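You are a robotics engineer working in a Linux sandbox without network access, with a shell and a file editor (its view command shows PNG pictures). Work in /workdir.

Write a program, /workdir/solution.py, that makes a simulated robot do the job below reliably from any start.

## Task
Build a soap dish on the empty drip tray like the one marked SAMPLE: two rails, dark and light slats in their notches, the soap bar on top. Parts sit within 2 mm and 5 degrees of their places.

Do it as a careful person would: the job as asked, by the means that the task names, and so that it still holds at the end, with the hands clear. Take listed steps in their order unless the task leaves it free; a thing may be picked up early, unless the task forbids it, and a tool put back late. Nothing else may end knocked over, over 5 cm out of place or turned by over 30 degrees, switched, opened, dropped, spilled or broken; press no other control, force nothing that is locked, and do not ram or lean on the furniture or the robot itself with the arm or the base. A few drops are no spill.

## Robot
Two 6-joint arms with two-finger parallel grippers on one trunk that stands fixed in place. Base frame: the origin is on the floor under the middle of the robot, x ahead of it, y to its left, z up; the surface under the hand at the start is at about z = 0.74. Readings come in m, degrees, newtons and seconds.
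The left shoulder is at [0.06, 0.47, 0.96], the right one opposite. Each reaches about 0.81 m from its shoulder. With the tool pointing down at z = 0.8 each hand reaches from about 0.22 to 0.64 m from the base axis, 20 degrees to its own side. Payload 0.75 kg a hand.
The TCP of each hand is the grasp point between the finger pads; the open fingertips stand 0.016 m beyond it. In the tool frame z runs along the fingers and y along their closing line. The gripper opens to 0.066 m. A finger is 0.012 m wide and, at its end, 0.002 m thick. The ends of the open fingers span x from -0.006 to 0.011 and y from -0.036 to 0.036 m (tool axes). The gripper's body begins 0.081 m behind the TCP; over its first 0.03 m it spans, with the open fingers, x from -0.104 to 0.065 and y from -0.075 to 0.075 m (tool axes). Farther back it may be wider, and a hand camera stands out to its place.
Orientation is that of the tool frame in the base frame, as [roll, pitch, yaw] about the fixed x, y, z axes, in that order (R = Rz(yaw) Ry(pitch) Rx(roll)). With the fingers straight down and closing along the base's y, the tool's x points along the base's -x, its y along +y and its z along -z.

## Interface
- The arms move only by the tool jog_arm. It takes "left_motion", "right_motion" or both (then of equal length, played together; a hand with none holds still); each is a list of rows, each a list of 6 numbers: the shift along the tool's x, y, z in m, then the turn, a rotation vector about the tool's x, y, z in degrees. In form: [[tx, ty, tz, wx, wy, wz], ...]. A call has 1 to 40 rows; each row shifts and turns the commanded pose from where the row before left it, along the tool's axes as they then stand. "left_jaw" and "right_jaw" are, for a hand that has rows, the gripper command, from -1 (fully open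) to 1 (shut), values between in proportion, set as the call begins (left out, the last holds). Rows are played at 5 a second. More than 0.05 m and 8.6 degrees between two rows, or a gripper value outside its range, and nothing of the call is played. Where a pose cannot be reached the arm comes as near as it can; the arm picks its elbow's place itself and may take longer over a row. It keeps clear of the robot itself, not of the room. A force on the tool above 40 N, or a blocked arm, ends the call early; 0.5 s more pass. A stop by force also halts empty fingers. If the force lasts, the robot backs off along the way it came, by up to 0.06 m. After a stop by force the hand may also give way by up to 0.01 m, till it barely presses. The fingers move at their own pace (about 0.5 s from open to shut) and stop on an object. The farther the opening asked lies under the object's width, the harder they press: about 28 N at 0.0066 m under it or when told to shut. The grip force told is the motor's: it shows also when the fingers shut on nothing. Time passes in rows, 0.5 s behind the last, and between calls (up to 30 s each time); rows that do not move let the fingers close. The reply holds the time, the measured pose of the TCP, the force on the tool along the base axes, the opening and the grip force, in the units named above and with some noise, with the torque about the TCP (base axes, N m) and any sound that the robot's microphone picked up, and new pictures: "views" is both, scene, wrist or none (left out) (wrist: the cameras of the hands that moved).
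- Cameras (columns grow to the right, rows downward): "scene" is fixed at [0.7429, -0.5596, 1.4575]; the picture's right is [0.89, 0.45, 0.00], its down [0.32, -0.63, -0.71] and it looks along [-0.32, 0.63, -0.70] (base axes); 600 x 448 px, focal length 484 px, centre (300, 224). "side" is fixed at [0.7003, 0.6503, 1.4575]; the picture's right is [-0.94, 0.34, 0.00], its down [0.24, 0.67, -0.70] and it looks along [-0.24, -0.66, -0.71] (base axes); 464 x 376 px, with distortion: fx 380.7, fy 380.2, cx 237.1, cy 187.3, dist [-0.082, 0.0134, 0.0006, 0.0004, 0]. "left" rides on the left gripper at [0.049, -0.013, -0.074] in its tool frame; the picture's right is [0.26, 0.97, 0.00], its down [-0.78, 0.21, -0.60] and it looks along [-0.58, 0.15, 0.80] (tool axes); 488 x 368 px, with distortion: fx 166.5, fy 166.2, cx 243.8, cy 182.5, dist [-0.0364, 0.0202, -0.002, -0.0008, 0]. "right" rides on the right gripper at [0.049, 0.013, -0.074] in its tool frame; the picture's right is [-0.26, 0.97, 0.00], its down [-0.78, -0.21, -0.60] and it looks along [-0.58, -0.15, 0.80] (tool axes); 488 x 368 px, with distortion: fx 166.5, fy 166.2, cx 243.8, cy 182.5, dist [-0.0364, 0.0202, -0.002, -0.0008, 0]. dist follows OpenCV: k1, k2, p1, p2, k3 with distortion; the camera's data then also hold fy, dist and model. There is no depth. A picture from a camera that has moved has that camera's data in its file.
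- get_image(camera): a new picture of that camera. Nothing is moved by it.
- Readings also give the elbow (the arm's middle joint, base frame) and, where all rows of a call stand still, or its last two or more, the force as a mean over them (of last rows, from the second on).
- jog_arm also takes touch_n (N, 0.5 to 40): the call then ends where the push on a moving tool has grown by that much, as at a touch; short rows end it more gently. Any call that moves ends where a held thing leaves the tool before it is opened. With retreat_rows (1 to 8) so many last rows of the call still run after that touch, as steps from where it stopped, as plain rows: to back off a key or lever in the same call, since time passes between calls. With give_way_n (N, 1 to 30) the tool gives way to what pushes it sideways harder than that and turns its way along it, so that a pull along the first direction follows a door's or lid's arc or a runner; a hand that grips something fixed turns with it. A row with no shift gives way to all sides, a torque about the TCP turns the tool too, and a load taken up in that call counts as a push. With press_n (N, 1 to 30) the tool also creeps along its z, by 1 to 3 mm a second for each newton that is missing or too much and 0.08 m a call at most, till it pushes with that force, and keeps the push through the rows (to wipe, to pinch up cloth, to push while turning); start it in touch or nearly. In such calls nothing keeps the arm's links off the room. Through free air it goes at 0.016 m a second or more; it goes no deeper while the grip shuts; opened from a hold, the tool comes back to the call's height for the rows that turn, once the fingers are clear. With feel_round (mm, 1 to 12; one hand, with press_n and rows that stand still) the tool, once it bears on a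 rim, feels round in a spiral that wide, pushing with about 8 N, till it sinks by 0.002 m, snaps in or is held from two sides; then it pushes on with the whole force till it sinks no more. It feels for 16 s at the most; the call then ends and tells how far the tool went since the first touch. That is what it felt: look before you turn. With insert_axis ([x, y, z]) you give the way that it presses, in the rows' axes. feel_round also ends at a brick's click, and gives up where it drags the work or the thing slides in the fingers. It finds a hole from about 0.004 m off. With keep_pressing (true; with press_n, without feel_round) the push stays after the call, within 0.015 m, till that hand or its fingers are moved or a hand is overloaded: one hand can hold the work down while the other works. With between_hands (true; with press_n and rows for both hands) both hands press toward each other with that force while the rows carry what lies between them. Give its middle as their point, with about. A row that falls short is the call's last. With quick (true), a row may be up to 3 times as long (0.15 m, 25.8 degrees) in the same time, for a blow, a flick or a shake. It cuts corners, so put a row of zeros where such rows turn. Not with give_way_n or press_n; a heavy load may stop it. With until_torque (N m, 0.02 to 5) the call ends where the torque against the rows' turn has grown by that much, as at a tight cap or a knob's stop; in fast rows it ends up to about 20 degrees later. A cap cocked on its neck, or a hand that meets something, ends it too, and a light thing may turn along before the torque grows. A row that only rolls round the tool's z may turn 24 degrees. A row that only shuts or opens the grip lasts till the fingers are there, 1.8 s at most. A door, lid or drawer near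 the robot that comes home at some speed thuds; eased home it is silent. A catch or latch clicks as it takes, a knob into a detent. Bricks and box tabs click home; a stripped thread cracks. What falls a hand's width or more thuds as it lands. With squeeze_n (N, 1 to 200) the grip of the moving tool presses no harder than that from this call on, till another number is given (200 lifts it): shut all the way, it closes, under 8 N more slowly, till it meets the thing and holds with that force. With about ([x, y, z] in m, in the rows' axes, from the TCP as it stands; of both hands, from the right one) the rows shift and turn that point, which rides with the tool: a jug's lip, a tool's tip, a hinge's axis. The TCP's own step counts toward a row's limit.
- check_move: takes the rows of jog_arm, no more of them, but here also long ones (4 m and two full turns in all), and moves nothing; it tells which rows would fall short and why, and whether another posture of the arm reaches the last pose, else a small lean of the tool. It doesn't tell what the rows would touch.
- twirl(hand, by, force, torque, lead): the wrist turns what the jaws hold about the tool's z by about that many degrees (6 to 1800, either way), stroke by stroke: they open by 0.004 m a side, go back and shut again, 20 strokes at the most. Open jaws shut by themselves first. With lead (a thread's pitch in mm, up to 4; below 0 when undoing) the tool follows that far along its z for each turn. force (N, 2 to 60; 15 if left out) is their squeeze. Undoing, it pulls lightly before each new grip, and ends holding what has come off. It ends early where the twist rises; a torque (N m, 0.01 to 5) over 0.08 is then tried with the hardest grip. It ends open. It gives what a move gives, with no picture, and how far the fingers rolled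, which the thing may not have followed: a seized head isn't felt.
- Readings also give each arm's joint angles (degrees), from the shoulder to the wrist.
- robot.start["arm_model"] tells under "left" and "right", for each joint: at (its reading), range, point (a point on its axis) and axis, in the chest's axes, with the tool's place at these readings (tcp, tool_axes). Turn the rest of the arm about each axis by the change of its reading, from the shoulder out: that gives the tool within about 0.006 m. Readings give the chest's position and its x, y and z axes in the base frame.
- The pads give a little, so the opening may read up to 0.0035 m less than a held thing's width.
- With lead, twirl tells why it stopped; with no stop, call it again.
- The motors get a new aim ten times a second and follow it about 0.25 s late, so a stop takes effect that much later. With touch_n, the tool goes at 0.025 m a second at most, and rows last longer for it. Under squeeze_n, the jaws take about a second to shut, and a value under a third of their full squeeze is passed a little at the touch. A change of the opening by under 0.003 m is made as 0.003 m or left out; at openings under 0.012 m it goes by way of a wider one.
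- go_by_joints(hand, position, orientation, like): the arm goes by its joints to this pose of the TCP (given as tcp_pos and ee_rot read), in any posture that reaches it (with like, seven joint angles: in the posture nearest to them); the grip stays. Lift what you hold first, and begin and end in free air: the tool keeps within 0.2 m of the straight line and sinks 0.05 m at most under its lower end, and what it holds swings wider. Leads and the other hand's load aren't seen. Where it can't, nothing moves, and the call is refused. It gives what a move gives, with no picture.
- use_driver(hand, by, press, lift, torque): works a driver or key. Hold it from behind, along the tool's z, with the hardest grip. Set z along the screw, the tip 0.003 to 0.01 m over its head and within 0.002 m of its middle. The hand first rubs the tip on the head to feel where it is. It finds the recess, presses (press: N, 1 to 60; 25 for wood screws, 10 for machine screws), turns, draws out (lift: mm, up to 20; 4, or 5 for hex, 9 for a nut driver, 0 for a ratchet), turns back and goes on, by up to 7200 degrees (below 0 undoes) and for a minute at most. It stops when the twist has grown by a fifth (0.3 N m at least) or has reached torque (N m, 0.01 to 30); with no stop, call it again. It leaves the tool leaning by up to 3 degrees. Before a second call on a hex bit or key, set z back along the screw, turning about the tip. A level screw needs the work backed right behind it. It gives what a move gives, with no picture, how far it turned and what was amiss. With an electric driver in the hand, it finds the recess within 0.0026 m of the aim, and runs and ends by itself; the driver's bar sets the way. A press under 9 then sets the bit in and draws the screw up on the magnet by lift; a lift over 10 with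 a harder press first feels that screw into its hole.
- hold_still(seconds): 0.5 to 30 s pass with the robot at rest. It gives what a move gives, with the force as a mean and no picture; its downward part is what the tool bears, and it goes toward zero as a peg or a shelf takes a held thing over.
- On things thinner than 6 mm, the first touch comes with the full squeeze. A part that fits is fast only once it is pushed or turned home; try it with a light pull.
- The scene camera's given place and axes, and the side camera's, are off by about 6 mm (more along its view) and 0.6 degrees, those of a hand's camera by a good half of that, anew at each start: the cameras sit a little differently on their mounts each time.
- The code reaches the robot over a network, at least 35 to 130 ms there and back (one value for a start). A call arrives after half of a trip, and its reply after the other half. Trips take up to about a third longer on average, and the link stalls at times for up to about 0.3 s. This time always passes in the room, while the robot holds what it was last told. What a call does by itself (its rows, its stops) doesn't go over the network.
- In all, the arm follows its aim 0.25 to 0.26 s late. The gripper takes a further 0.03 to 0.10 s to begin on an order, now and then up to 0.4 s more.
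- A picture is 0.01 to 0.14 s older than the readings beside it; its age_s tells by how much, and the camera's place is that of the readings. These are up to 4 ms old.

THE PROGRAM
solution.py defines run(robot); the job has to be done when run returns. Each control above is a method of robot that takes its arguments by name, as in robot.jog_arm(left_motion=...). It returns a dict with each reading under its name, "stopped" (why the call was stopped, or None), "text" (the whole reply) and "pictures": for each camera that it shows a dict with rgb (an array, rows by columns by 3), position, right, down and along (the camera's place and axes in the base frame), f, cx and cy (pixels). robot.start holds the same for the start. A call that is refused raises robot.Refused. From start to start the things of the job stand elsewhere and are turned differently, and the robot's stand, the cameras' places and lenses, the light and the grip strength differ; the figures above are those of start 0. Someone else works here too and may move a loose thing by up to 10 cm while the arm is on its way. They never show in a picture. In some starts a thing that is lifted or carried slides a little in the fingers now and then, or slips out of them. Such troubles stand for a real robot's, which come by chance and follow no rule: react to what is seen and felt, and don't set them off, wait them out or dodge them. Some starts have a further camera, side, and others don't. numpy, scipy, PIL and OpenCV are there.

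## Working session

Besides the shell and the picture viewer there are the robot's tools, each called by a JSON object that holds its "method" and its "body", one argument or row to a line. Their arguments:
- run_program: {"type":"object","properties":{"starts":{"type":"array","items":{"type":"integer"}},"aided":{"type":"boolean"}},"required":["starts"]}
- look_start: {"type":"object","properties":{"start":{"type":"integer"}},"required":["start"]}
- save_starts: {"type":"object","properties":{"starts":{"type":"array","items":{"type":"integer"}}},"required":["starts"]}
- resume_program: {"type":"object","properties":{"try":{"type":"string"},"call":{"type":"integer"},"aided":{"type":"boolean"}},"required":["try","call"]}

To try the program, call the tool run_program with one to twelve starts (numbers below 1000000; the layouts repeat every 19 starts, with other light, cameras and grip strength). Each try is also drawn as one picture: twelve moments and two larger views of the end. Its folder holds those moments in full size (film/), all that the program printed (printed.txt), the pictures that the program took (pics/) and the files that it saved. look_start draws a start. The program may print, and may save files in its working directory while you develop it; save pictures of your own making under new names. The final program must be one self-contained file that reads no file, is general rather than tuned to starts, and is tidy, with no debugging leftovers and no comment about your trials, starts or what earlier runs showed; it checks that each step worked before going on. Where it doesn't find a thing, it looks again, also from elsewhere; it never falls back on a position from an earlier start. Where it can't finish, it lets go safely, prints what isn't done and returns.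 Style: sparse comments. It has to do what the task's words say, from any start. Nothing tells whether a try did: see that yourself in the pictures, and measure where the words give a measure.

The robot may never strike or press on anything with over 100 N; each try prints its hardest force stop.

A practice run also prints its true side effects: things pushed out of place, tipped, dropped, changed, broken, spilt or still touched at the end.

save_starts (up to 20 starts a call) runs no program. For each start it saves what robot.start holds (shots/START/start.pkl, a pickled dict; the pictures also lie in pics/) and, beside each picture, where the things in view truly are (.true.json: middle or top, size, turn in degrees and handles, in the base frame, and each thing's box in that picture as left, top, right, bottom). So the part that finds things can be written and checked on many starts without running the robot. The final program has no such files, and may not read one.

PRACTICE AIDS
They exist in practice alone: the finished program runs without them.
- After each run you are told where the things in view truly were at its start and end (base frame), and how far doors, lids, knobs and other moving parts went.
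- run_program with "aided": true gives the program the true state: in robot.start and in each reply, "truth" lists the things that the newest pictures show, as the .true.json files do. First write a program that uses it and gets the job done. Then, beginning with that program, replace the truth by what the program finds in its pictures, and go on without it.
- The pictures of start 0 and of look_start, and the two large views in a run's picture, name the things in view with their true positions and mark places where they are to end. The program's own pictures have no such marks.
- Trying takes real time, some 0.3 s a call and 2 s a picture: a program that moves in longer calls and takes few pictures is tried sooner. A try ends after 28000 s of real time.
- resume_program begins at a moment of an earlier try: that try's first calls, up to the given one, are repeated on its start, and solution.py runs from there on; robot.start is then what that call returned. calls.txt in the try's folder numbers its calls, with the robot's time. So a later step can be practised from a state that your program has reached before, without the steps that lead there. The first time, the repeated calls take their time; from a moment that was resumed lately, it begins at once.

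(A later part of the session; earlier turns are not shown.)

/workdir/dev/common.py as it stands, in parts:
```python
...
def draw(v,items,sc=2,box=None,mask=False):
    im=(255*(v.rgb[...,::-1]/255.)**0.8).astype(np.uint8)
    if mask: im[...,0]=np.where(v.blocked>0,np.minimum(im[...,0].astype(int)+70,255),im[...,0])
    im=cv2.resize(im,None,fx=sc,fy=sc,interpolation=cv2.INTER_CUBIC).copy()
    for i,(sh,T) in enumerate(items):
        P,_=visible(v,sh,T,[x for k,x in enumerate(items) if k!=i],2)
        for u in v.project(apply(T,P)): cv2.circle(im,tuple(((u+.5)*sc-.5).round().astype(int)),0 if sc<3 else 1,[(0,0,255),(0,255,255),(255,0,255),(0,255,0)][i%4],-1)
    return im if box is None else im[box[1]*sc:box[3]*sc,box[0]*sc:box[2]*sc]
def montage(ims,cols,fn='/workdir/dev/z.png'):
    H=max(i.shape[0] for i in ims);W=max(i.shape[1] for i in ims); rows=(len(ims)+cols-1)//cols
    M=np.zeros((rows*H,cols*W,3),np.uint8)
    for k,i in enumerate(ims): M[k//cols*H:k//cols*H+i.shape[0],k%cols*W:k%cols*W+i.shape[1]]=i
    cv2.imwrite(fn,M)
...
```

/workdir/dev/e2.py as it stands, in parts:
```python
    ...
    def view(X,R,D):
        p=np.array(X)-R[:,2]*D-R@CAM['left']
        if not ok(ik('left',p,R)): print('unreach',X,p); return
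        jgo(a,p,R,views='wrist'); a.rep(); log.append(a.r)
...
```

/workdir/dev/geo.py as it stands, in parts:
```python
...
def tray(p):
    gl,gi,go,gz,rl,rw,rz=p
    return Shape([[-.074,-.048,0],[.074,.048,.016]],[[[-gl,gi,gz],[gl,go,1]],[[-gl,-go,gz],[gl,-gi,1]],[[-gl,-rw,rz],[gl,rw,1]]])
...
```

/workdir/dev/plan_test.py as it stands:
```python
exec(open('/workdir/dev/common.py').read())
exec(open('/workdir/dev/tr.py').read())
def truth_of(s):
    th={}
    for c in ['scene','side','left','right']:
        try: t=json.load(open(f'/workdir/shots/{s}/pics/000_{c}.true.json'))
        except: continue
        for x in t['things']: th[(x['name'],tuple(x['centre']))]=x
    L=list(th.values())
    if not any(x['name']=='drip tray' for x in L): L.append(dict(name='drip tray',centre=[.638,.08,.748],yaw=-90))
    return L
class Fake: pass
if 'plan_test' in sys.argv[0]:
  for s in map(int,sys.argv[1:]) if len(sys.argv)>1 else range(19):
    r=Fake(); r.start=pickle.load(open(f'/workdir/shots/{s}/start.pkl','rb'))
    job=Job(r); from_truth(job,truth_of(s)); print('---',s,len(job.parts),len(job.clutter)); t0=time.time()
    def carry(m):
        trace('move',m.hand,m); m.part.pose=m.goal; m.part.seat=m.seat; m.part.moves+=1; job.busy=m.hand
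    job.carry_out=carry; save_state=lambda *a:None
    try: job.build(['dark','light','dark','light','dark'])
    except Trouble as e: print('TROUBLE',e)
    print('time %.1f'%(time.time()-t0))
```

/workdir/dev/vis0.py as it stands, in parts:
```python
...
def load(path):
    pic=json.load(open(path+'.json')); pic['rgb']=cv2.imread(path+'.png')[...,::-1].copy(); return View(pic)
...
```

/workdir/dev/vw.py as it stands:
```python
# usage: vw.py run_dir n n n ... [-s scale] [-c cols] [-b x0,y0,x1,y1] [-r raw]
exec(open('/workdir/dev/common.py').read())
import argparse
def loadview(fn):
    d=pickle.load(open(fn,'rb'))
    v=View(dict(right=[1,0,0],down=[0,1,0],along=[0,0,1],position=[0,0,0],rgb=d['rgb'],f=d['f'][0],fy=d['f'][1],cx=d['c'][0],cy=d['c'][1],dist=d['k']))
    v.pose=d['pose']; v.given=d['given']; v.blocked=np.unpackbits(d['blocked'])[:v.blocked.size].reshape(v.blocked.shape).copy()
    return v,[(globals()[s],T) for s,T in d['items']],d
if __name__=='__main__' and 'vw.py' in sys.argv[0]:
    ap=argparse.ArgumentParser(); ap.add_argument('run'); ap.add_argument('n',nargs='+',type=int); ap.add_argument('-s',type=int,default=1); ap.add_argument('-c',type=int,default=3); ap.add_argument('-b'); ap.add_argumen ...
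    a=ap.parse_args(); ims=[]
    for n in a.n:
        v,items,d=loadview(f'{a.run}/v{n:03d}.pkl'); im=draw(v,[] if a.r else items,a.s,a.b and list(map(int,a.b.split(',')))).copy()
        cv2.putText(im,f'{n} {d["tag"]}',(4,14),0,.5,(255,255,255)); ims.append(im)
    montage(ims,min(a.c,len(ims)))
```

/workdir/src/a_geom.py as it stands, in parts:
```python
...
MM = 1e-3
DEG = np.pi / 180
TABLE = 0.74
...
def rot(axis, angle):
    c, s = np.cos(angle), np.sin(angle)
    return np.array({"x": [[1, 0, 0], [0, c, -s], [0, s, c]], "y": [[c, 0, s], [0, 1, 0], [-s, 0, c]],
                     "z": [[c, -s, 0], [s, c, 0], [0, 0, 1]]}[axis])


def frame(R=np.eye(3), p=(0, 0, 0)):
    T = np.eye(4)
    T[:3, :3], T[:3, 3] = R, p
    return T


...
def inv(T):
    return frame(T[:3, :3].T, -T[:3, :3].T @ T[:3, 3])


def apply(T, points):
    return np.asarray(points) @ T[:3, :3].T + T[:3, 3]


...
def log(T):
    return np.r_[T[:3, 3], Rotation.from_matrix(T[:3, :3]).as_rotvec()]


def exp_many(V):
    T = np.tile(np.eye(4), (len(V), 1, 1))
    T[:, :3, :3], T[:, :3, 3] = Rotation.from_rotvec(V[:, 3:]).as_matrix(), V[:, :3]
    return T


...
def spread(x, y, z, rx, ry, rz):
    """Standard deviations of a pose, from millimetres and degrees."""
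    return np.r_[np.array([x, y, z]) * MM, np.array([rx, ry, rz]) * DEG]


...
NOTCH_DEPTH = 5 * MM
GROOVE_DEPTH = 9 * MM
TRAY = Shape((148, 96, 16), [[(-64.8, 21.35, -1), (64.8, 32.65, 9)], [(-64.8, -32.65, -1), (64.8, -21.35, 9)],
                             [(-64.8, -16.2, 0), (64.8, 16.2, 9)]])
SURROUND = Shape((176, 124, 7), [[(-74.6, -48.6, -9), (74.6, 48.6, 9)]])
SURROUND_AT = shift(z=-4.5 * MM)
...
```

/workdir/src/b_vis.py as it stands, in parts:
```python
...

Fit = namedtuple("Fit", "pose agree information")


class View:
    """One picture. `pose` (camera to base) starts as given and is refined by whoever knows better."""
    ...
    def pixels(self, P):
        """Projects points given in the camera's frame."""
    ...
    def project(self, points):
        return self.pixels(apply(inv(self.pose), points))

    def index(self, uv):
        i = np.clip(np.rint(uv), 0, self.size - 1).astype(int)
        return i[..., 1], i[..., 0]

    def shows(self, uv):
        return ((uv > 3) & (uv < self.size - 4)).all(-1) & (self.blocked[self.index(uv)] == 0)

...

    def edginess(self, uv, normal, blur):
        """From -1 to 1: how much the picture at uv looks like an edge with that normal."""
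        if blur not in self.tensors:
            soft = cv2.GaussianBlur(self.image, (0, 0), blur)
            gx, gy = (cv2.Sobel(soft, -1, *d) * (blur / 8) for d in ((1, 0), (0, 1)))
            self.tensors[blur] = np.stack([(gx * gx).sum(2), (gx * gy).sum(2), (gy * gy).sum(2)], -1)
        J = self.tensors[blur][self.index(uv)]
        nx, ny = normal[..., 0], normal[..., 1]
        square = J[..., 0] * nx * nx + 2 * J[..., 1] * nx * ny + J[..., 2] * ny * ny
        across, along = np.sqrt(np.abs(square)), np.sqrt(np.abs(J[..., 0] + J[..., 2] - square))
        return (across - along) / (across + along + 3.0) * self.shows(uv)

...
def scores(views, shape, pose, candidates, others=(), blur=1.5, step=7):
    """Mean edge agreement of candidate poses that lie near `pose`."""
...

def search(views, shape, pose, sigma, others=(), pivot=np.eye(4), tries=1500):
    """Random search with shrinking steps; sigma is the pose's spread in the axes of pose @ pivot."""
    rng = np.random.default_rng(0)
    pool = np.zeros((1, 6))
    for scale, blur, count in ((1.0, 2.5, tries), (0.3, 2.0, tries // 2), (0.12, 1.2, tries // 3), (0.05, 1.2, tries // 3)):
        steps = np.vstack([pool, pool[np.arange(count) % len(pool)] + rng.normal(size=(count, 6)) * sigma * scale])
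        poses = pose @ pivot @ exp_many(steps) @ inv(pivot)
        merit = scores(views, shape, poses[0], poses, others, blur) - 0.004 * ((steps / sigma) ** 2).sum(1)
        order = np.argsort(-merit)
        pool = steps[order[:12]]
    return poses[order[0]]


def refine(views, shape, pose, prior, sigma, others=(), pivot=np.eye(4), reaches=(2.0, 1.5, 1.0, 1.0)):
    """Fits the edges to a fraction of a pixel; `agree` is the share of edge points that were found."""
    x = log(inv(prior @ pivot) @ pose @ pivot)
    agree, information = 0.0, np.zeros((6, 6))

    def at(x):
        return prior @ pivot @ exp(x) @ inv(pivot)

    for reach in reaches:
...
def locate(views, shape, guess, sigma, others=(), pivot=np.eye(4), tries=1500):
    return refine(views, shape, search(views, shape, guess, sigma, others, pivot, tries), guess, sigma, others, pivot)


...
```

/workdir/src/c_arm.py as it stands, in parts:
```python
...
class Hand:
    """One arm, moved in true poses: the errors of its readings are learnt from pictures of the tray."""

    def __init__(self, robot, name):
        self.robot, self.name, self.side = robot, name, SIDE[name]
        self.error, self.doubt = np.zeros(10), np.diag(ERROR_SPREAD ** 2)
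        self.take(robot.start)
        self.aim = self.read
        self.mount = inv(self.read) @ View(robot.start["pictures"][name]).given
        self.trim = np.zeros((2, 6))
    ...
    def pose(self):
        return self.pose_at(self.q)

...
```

{"method": "run_program", "body": {
  "starts": [0],
  "aided": true
}}

```text
start 0: the program ran to its end; ended at 94 s after 36 calls; force stops 0; side effects: none; picture: runs/013_start0/film.png
truly, at the start (base frame, m): notched rail middle [0.331, 0.098, 0.75], turned -72.0 degrees; notched rail middle [0.608, -0.191, 0.75], turned -53.0 degrees; dark slat middle [0.439, -0.175, 0.749], turned -52.0 degrees; light slat middle [0.7, 0.274, 0.749], turned -101.0 degrees; dark slat middle [0.425, 0.038, 0.749], turned -49.0 degrees; light slat middle [0.687, 0.174, 0.749], turned 15.0 degrees; dark slat middle [0.526, 0.232, 0.749], turned -30.0 degrees; spearmint soap bar middle [0.388, 0.244, 0.752], turned 6.0 degrees; rosemary scent bottle middle [0.448, -0.305, 0.788], turned -87.0 degrees; spearmint scent bottle middle [0.538, -0.285, 0.788], turned -86.0 degrees; drip tray middle [0.588, 0.03, 0.748], turned -90.0 degrees; eucalyptus scent bottle middle [0.633, -0.315, 0.788], turned -96.0 degrees
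truly, at the end (base frame, m): notched rail middle [0.562, 0.032, 0.758], turned -90.0 degrees; notched rail middle [0.608, -0.191, 0.75], turned -53.0 degrees; dark slat middle [0.439, -0.175, 0.749], turned -52.0 degrees; light slat middle [0.7, 0.274, 0.749], turned -101.0 degrees; dark slat middle [0.425, 0.038, 0.749], turned -49.0 degrees; light slat middle [0.687, 0.174, 0.749], turned 15.0 degrees; dark slat middle [0.526, 0.232, 0.749], turned -30.0 degrees; spearmint soap bar middle [0.388, 0.244, 0.752], turned 6.0 degrees; drip tray middle [0.589, 0.031, 0.748], turned -90.0 degrees; sample soap dish middle [0.791, -0.044, 0.786], turned -121.0 degrees; spearmint scent bottle middle [0.538, -0.285, 0.788], turned -86.0 degrees; eucalyptus scent bottle middle [0.633, -0.315, 0.788], turned -96.0 degrees; rosemary scent bottle middle [0.448, -0.305, 0.788], turned -87.0 degrees
mount left 1.0
  tray left agree 0.65 err [ 0.  -0.2 -0.1  1.8 -1.2  3.1] [-0.2 -2.6  0.9] -0.0 v001
  tray left agree 0.75 err [-0.5 -0.4 -0.2  0.7  0.   2.8] [ 1.2 -8.5  2.2] 0.19 v002
  tray left agree 0.55 err [-0.1 -0.5 -0.5  0.9 -0.1  3.8] [ 1.1 -2.6  0.1] 0.04 v003
mount right 1.0
  tray right agree 0.82 err [-0.3 -0.1 -0.1  1.1  1.5 -1.7] [ 4.4 -1.3  0.7] -0.1 v004
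  tray right agree 0.91 err [-0.1 -0.2 -0.1  0.9  1.7 -1.2] [ 7.3 -3.2  1.2] -0.04 v005
  tray right agree 0.84 err [-0.1 -0.1 -0.1  1.2  1.4 -1.3] [ 6.4 -3.8  1.2] -0.03 v006
MOVE call 14 t 50.8 rail [331.  98.] right cost 0.0 along -54 lean 38 pickroll 0 SEAT [561.  30.] yaw 90 roll -10.0
  part rail agree 0.82 change [-1.4  0.3 -0.5  0.1  0.  -0.3] z 9.5 tip [-52.5  -3.2  49. ] lean 38.2 v007
    learn [ 0.1  0.1 -0.8  0.8 -0.1 -0. ] err [-0.1 -0.1 -0.1  1.2  1.4 -1.3] [ 6.2 -3.6  1.1]
  part rail agree 0.84 change [-0.6  0.1 -0.4 -0.  -0.1  0.1] z 9.6 tip [-54.2  -0.1  18.9] lean 37.8 v008
    learn [ 0.3  0.1 -0.8 -0.2 -0.7 -0. ] err [-0.1 -0.1 -0.1  1.2  1.4 -1.3] [ 6.2 -3.6  1.2]
  down miss [0.  0.5 0.4] F [ -8.3 -10.5   3.2] gap 25.8
  shut miss [0.2 0.7 0.4] F [-3.6 -4.7  3.3] gap 9.1
  held rail agree 0.84 change [-0.1 -0.1 -0.5 -0.   0.   0.2] z 45.0 tip [-53.2  -0.1   4.4] lean 38.1 v009
  tray right agree 0.88 err [-0.1 -0.  -0.2  1.   1.5 -1.3] [ 6.3 -3.   0.5] -0.03 v010
  held rail agree 0.88 change [ 0.7  0.8 -1.7  0.2 -0.4  0.1] z 54.2 tip [-53.1  -0.1   4.8] lean 37.6 v011
  tray right agree 0.96 err [-0.1 -0.1 -0.1  1.3  1.4 -1.1] [ 7.3 -4.1  1.6] -0.03 v012
  held rail agree 0.73 change [-0.8 -1.9  1.9 -0.1 -0.4 -0.5] z 46.0 tip [-53.2  -0.1   5.1] lean 37.4 v013
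  step [-2.4 -0.5 14. ] F [-17.  -10.9   3. ]
  step [0.8 3.3 0.7] F [-16.7 -13.3   4.8]
  tray right agree 0.86 err [-0.1 -0.1 -0.1  1.3  1.5 -1.1] [ 7.3 -4.3  1.7] -0.02 v014
  part rail agree 1.00 change [ 1.4 -1.7  2.3 -0.8 -0.4 -0.3] z 19.3 tip [-50.7   0.5  45. ] lean 31.0 v015
TROUBLE not seated
```

```bash
cd /workdir && python dev/vw.py runs/013_start0 1 2 3 4 5 6 -s 2 -c 2 -b 60,0,420,220
```

```text
(no output)
```

View /workdir/dev/z.png

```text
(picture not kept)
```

```bash
cd /workdir
python - <<'EOF'
s=open('/workdir/src/a_geom.py').read()
s=s.replace("GROOVE_DEPTH = 9 * MM","GROOVE_DEPTH = 8 * MM").replace("(-64.8, 21.35, -1)","(-64.8, 21.35, 0)").replace("(-64.8, -32.65, -1)","(-64.8, -32.65, 0)")
open('/workdir/src/a_geom.py','w').write(s)
s=open('/workdir/src/b_vis.py').read()
a=s.index('def search('); b=s.index('def refine(')
s=s[:a]+'''def climb(merit, pose, sigma, pivot, tries):
    """Random search with shrinking steps; sigma is the pose's spread in the axes of pose @ pivot."""
    rng = np.random.default_rng(0)
    pool = np.zeros((1, 6))
    for scale, blur, count in ((1.0, 2.5, tries), (0.3, 2.0, tries // 2), (0.12, 1.2, tries // 3), (0.05, 1.2, tries // 3)):
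        steps = np.vstack([pool, pool[np.arange(count) % len(pool)] + rng.normal(size=(count, 6)) * sigma * scale])
        poses = pose @ pivot @ exp_many(steps) @ inv(pivot)
        order = np.argsort(0.004 * ((steps / sigma) ** 2).sum(1) - merit(poses, blur))
        pool = steps[order[:12]]
    return poses[order[0]]


def search(views, shape, pose, sigma, others=(), pivot=np.eye(4), tries=1500):
    return climb(lambda poses, blur: scores(views, shape, poses[0], poses, others, blur), pose, sigma, pivot, tries)


def outline(half_x, half_y, z, count=9):
    """Points round a level rectangle (mm)."""
    u = np.linspace(-1, 1, count)[:-1]
    ring = np.concatenate([np.c_[u, -np.ones_like(u)], np.c_[np.ones_like(u), u]])
    return np.c_[np.vstack([ring, -ring]) * [half_x, half_y], np.full(4 * len(u), z)] * MM


TRAY_INSIDE = np.vstack([outline(74 - k, 48 - k, 8) for k in (2.5, 7, 16, 30)])
TRAY_OUTSIDE = np.vstack([outline(74 + k, 48 + k, -1) for k in (5, 10)])


def tray_colour(view, poses, blur=1.0):
    """How much bluer and greener the picture is within the tray's outline than round it."""
    rgb = np.log(cv2.GaussianBlur(view.rgb.astype(np.float32), (0, 0), blur) + 8)
    tint = (rgb[..., 1] + rgb[..., 2]) / 2 - rgb[..., 0]
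    T = inv(view.pose) @ poses
    means = []
    for points in (TRAY_INSIDE, TRAY_OUTSIDE):
        uv = view.pixels(points @ np.swapaxes(T[:, :3, :3], 1, 2) + T[:, None, :3, 3])
        seen = view.shows(uv)
        means.append(((tint - np.median(tint))[view.index(uv)] * seen).sum(1) / np.maximum(seen.sum(1), len(points) / 3))
    return means[0] - np.maximum(means[1], 0.4 * means[0])


'''+s[b:]
open('/workdir/src/b_vis.py','w').write(s)
EOF
cat > dev/t1.py <<'EOF'
exec(open('/workdir/dev/vw.py').read())
ims=[]
for n in range(1,7):
    v,items,d=loadview(f'runs/013_start0/v{n:03d}.pkl'); tray=items[0][1]; v.pose=v.given
    others=[(SURROUND,tray@SURROUND_AT)]; pivot=inv(tray)@v.pose; t0=time.time()
    g=climb(lambda P,b: 3*tray_colour(v,P,b),tray,spread(7,7,6,3.5,3.5,3.5),pivot,3000)
    f0=refine([v],TRAY,g,g,spread(5,5,5,2,2,2),[(SURROUND,g@SURROUND_AT)],pivot)
    f=locate([v],TRAY,g,spread(2,2,3,1.5,1.5,1),[(SURROUND,g@SURROUND_AT)],np.eye(4),1500)
    f2=refine([v],TRAY,f.pose,f.pose,spread(5,5,5,3,3,3),[(SURROUND,f.pose@SURROUND_AT)],np.eye(4))
    print(n,'%.2f %.2f %.2f'%(f0.agree,f.agree,f2.agree),log(inv(f2.pose)@g)*U,log(inv(tray@pivot)@f2.pose@pivot)*U,'%.1fs'%(time.time()-t0))
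    ims.append(draw(v,[(TRAY,f2.pose)],2,[60,0,420,220]))
montage(ims,2)
EOF
python dev/t1.py
```

```text
1 0.54 0.59 0.61 [-1.85  2.01  8.74 -2.25  3.3   1.23] [-5.02 17.72 11.68  2.45 -1.95  4.13] 0.6s
2 0.62 0.87 0.94 [-2.56 -5.08 13.49 -5.01 -3.   -0.03] [ -1.2  -13.62  10.06  -4.36  -1.03   1.98] 0.5s
3 0.54 0.60 0.69 [-2.97 -0.09  2.54  3.05 -0.79  4.28] [  0.69   2.61 -13.51   0.27   0.23   5.58] 0.7s
4 0.78 0.79 0.78 [ 1.26  1.45  2.44 -0.51  2.52  0.35] [-3.21 -3.85  5.38  0.25  0.53  1.34] 0.5s
5 0.93 0.91 0.95 [ 6.23 -3.42  3.25  0.58 -1.    1.48] [ 0.57 -2.87  3.57 -0.14 -1.04  1.04] 0.4s
6 0.60 0.82 0.84 [-0.32  1.52  3.16  3.15  0.94  0.91] [ -6.38  -0.26 -12.    -1.08   0.22   0.52] 0.6s
```

View /workdir/dev/z.png

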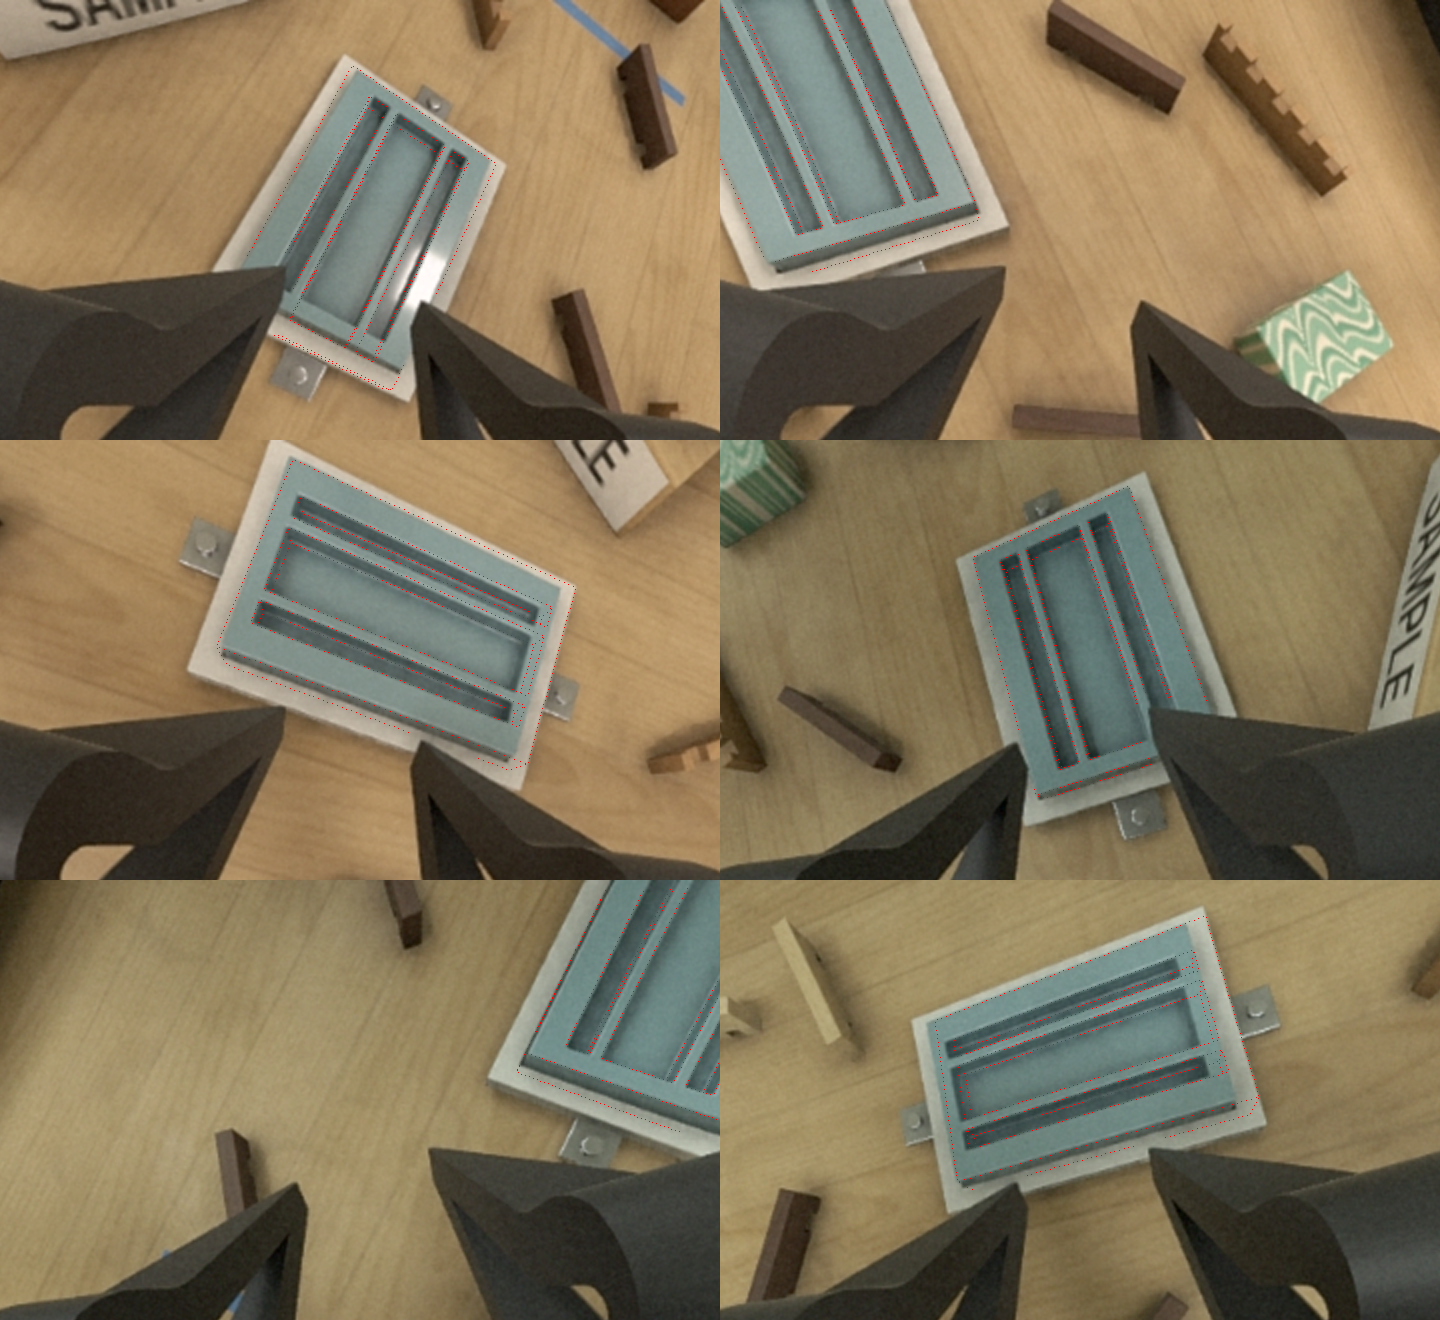

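```bash
cd /workdir && cat > dev/t2.py <<'EOF'
exec(open('/workdir/dev/common.py').read())
exec(open('/workdir/dev/plan_test.py').read())
for s in range(19):
    st=pickle.load(open(f'shots/{s}/start.pkl','rb')); th=truth_of(s)
    t=[x for x in th if x['name']=='drip tray'][0]; T=frame(rot('z',t['yaw']*DEG),t['centre'])
    out=[]
    for c in ('scene','side'):
        if c not in st['pictures']: continue
        v=View(st['pictures'][c]); rgb=np.log(cv2.GaussianBlur(v.rgb.astype(np.float32),(0,0),1)+8); tint=(rgb[...,1]+rgb[...,2])/2-rgb[...,0]
        def val(P): return np.median(tint[v.index(v.project(P))])
        table=val(np.array([[x,y,TABLE] for x in np.arange(.3,.8,.02) for y in np.arange(-.3,.3,.02)]))
        out.append('%s med %.2f table %.2f teal %.2f frame %.2f'%(c,np.median(tint),table,val(apply(T,TRAY_INSIDE))-table,val(apply(T,outline(81,55,-1)))-table))
    print(s,' | '.join(out))
ims=[cv2.resize(pickle.load(open(f'shots/{s}/start.pkl','rb'))['pictures']['scene']['rgb'][...,::-1],(480,358),interpolation=cv2.INTER_AREA) for s in (0,1,2,3,5,9,11,14,17)]
montage(ims,3)
EOF
python dev/t2.py
```

```text
0 scene med -0.37 table -0.40 teal 0.55 frame 0.32 | side med -0.24 table -0.39 teal 0.53 frame 0.33
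1 scene med -0.31 table -0.34 teal 0.56 frame 0.31 | side med -0.19 table -0.45 teal 0.54 frame 0.32
2 scene med -0.28 table -0.38 teal 0.55 frame 0.34 | side med -0.27 table -0.37 teal 0.56 frame 0.31
3 scene med -0.32 table -0.35 teal 0.58 frame 0.31 | side med -0.26 table -0.47 teal 0.55 frame 0.33
4 scene med -0.32 table -0.37 teal 0.46 frame 0.26 | side med -0.07 table -0.36 teal 0.55 frame 0.33
5 scene med -0.14 table -0.38 teal 0.58 frame 0.15 | side med -0.17 table -0.28 teal 0.57 frame 0.32
6 scene med -0.30 table -0.33 teal 0.53 frame 0.31 | side med -0.17 table -0.36 teal 0.57 frame 0.34
7 scene med -0.34 table -0.36 teal 0.53 frame 0.32 | side med -0.18 table -0.47 teal 0.58 frame 0.34
8 scene med -0.36 table -0.40 teal 0.59 frame 0.34 | side med -0.23 table -0.43 teal 0.57 frame 0.29
9 scene med -0.32 table -0.39 teal 0.55 frame 0.32 | side med -0.19 table -0.40 teal 0.55 frame 0.34
10 scene med -0.15 table -0.43 teal 0.57 frame 0.30 | side med -0.12 table -0.41 teal 0.56 frame 0.32
11 scene med -0.13 table -0.41 teal 0.57 frame 0.33 | side med -0.06 table -0.35 teal 0.54 frame 0.30
12 scene med -0.35 table -0.38 teal 0.57 frame 0.32 | side med -0.17 table -0.37 teal 0.55 frame 0.33
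13 scene med -0.12 table -0.35 teal 0.55 frame 0.18 | side med -0.21 table -0.41 teal 0.55 frame 0.33
14 scene med -0.22 table -0.36 teal 0.53 frame 0.32 | side med -0.27 table -0.36 teal 0.54 frame 0.32
15 scene med -0.36 table -0.40 teal 0.56 frame 0.33 | side med -0.17 table -0.40 teal 0.54 frame 0.31
16 scene med -0.37 table -0.40 teal 0.55 frame 0.30 | side med -0.41 table -0.43 teal 0.48 frame 0.33
17 scene med -0.10 table -0.35 teal 0.55 frame 0.31 | side med -0.18 table -0.42 teal 0.56 frame 0.32
18 scene med -0.35 table -0.37 teal 0.40 frame 0.32 | side med -0.44 table -0.47 teal 0.56 frame 0.32
```

View /workdir/dev/z.png

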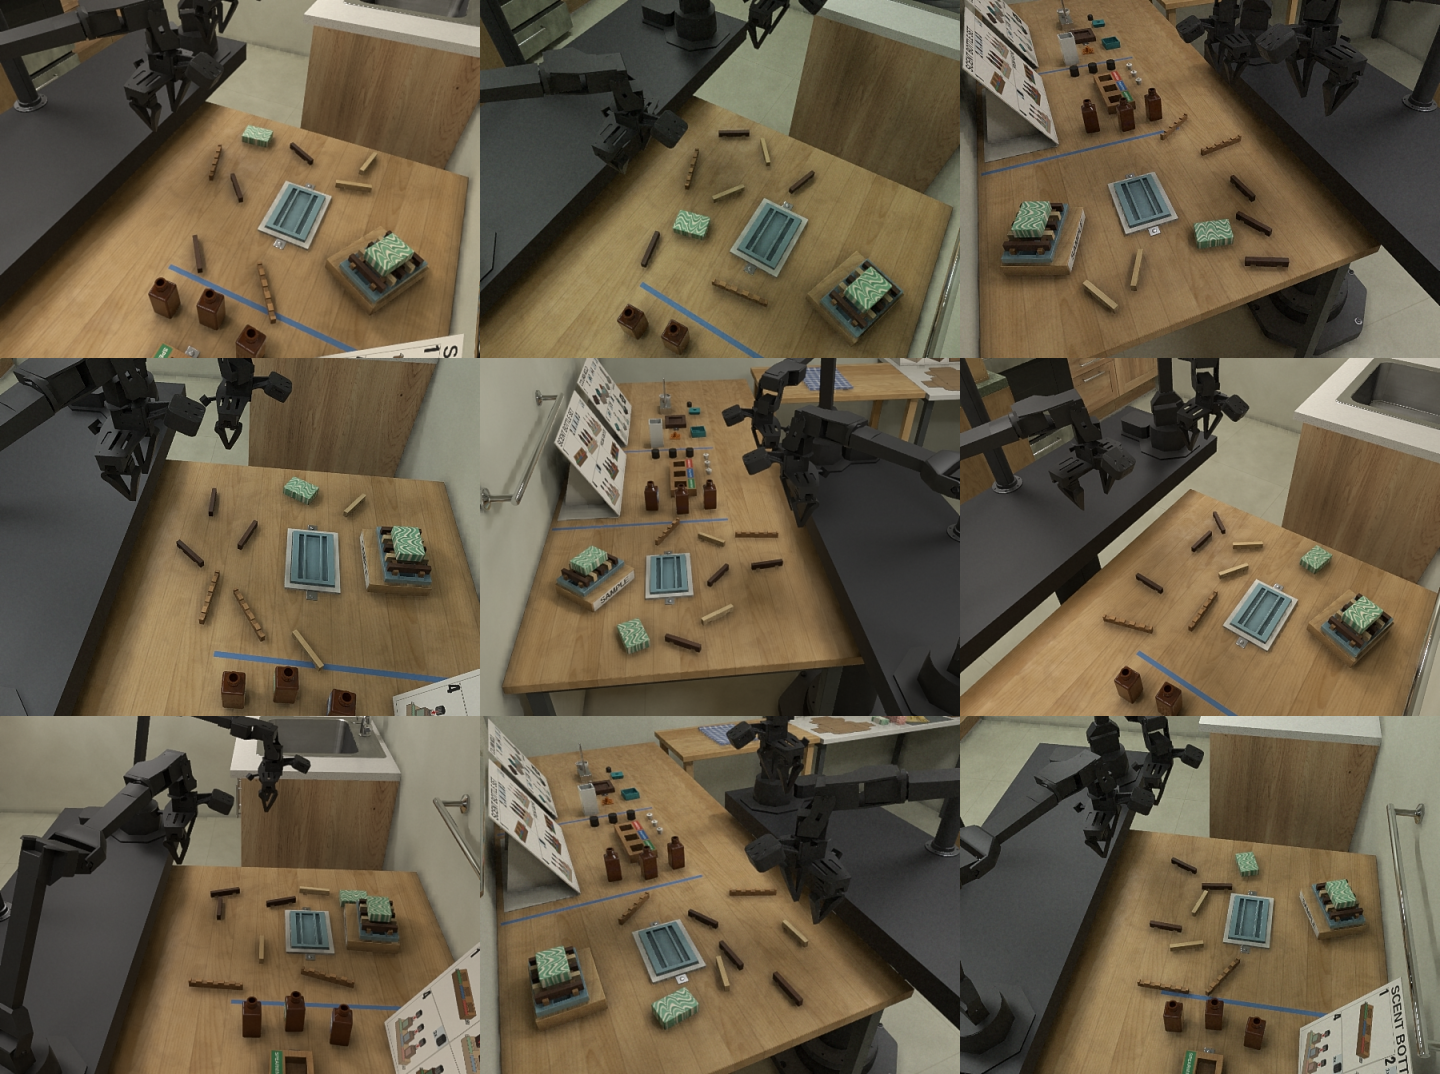

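```bash
cd /workdir && python - <<'EOF'
s=open('/workdir/src/b_vis.py').read()
a=s.index('def tray_colour('); b=s.index('def refine(')
s=s[:a]+'''def tray_colour(view, poses, blur=1.0):
    """From -1 to 1: teal within the tray's outline and none round it."""
    tone = view.tone()
    teal = cv2.GaussianBlur(np.clip(((tone[..., 1] + tone[..., 2]) / 2 - tone[..., 0] - 0.36) / 0.14, 0, 1), (0, 0), blur)
    T = inv(view.pose) @ poses
    means = []
    for points in (TRAY_INSIDE, TRAY_OUTSIDE):
        uv = view.pixels(points @ np.swapaxes(T[:, :3, :3], 1, 2) + T[:, None, :3, 3])
        seen = view.shows(uv)
        means.append((teal[view.index(uv)] * seen).sum(1) / np.maximum(seen.sum(1), len(points) / 3))
    return means[0] - means[1]


'''+s[b:]
s=s.replace('''    def edginess(self''','''    def tone(self):
        """The logarithm of the colours over the table's own colour."""
        colours = np.log(cv2.GaussianBlur(self.rgb.astype(np.float32), (0, 0), 0.8) + 8)
        uv = self.project(TABLE_POINTS)
        seen = self.shows(uv)
        return colours - np.median(colours[self.index(uv[seen])] if seen.any() else colours.reshape(-1, 3), axis=0)

    def edginess(self''')
s=s.replace('''Fit = namedtuple("Fit", "pose agree information")
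''','''Fit = namedtuple("Fit", "pose agree information")
TABLE_POINTS = np.array(list(product(np.arange(0.28, 0.8, 0.015), np.arange(-0.28, 0.33, 0.015), [TABLE])))
''')
s=s.replace("for k in (2.5, 7, 16, 30)]","for k in (1.5, 4, 12, 30)]").replace("outline(74 + k, 48 + k, -1) for k in (5, 10)","outline(74 + k, 48 + k, z) for k, z in ((2, 8), (4, 4), (9, -1))")
open('/workdir/src/b_vis.py','w').write(s)
EOF
python dev/t1.py
```

```text
1 0.75 0.75 0.82 [ 2.11  0.55 -3.07 -1.76 -2.06 -0.92] [ 7.1  -7.04 11.36 -2.36 -4.21  3.44] 0.6s
2 0.94 0.95 0.97 [-2.05  0.08 -0.26 -3.3   0.39 -0.69] [ -0.93 -13.95  10.86  -4.46  -1.28   2.  ] 0.5s
3 0.91 0.90 0.93 [ 0.07  1.05 -1.94  2.19 -0.24 -0.02] [ 6.97  7.01 -2.63  2.99 -2.14  4.89] 0.7s
4 0.79 0.79 0.78 [-1.46  0.75 -1.99 -0.46  2.    0.46] [-3.1  -3.85  5.41  0.25  0.5   1.34] 0.5s
5 0.93 0.92 0.93 [ 1.98 -0.58  0.51 -1.1   0.58  0.67] [ -1.29 -10.12   6.68  -1.89   0.2    1.75] 0.5s
6 0.90 0.89 0.90 [ 0.27  1.19 -1.57  0.75  0.91  0.45] [-3.28  4.58  0.69  1.44 -1.82 -0.95] 0.6s
```

View /workdir/dev/z.png

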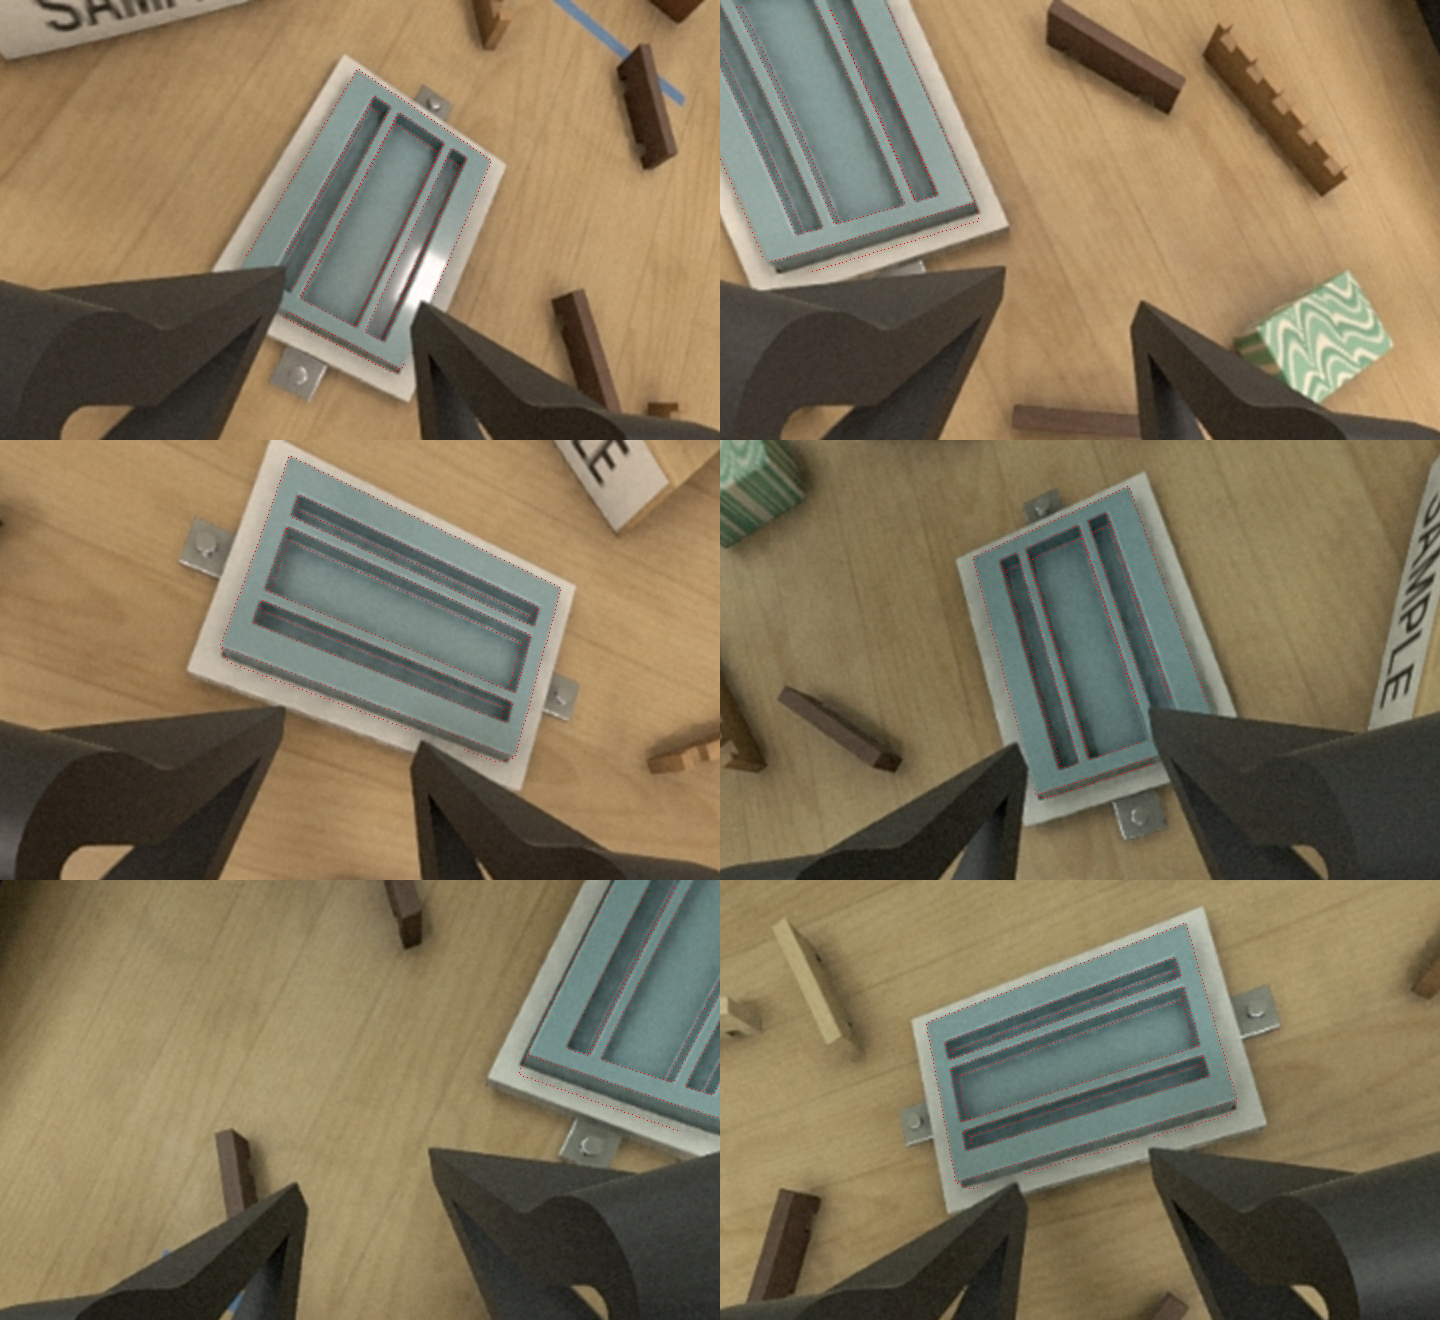

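```bash
cd /workdir && cat > dev/t3.py <<'EOF'
exec(open('/workdir/dev/common.py').read())
exec(open('/workdir/dev/plan_test.py').read())
G=np.stack(np.meshgrid(np.arange(.2,.92,.002),np.arange(-.42,.42,.002),indexing='ij'),-1)
ims=[]
for s,c in ((0,'scene'),(1,'scene'),(5,'scene'),(11,'scene'),(17,'side'),(9,'side')):
    st=pickle.load(open(f'shots/{s}/start.pkl','rb')); v=View(st['pictures'][c])
    uv=v.project(np.dstack([G,np.full(G.shape[:2],TABLE+.01)])).astype(np.float32)
    tone=cv2.remap(v.tone(),uv,None,cv2.INTER_LINEAR,borderMode=cv2.BORDER_REPLICATE)
    b=np.clip(tone*100+128,0,255).astype(np.uint8); bg=cv2.medianBlur(b,51)
    d=(b.astype(np.float32)-bg)/100
    l=d.mean(2); ch=np.linalg.norm(d-l[...,None],axis=2)
    F=np.hypot(l/0.25,ch/0.07)
    ims+= [np.clip(128+d[...,::-1]*250,0,255).astype(np.uint8), cv2.cvtColor(np.clip(F*200,0,255).astype(np.uint8),cv2.COLOR_GRAY2BGR)]
montage(ims,4)
EOF
python dev/t3.py
```

```text
(no output)
```

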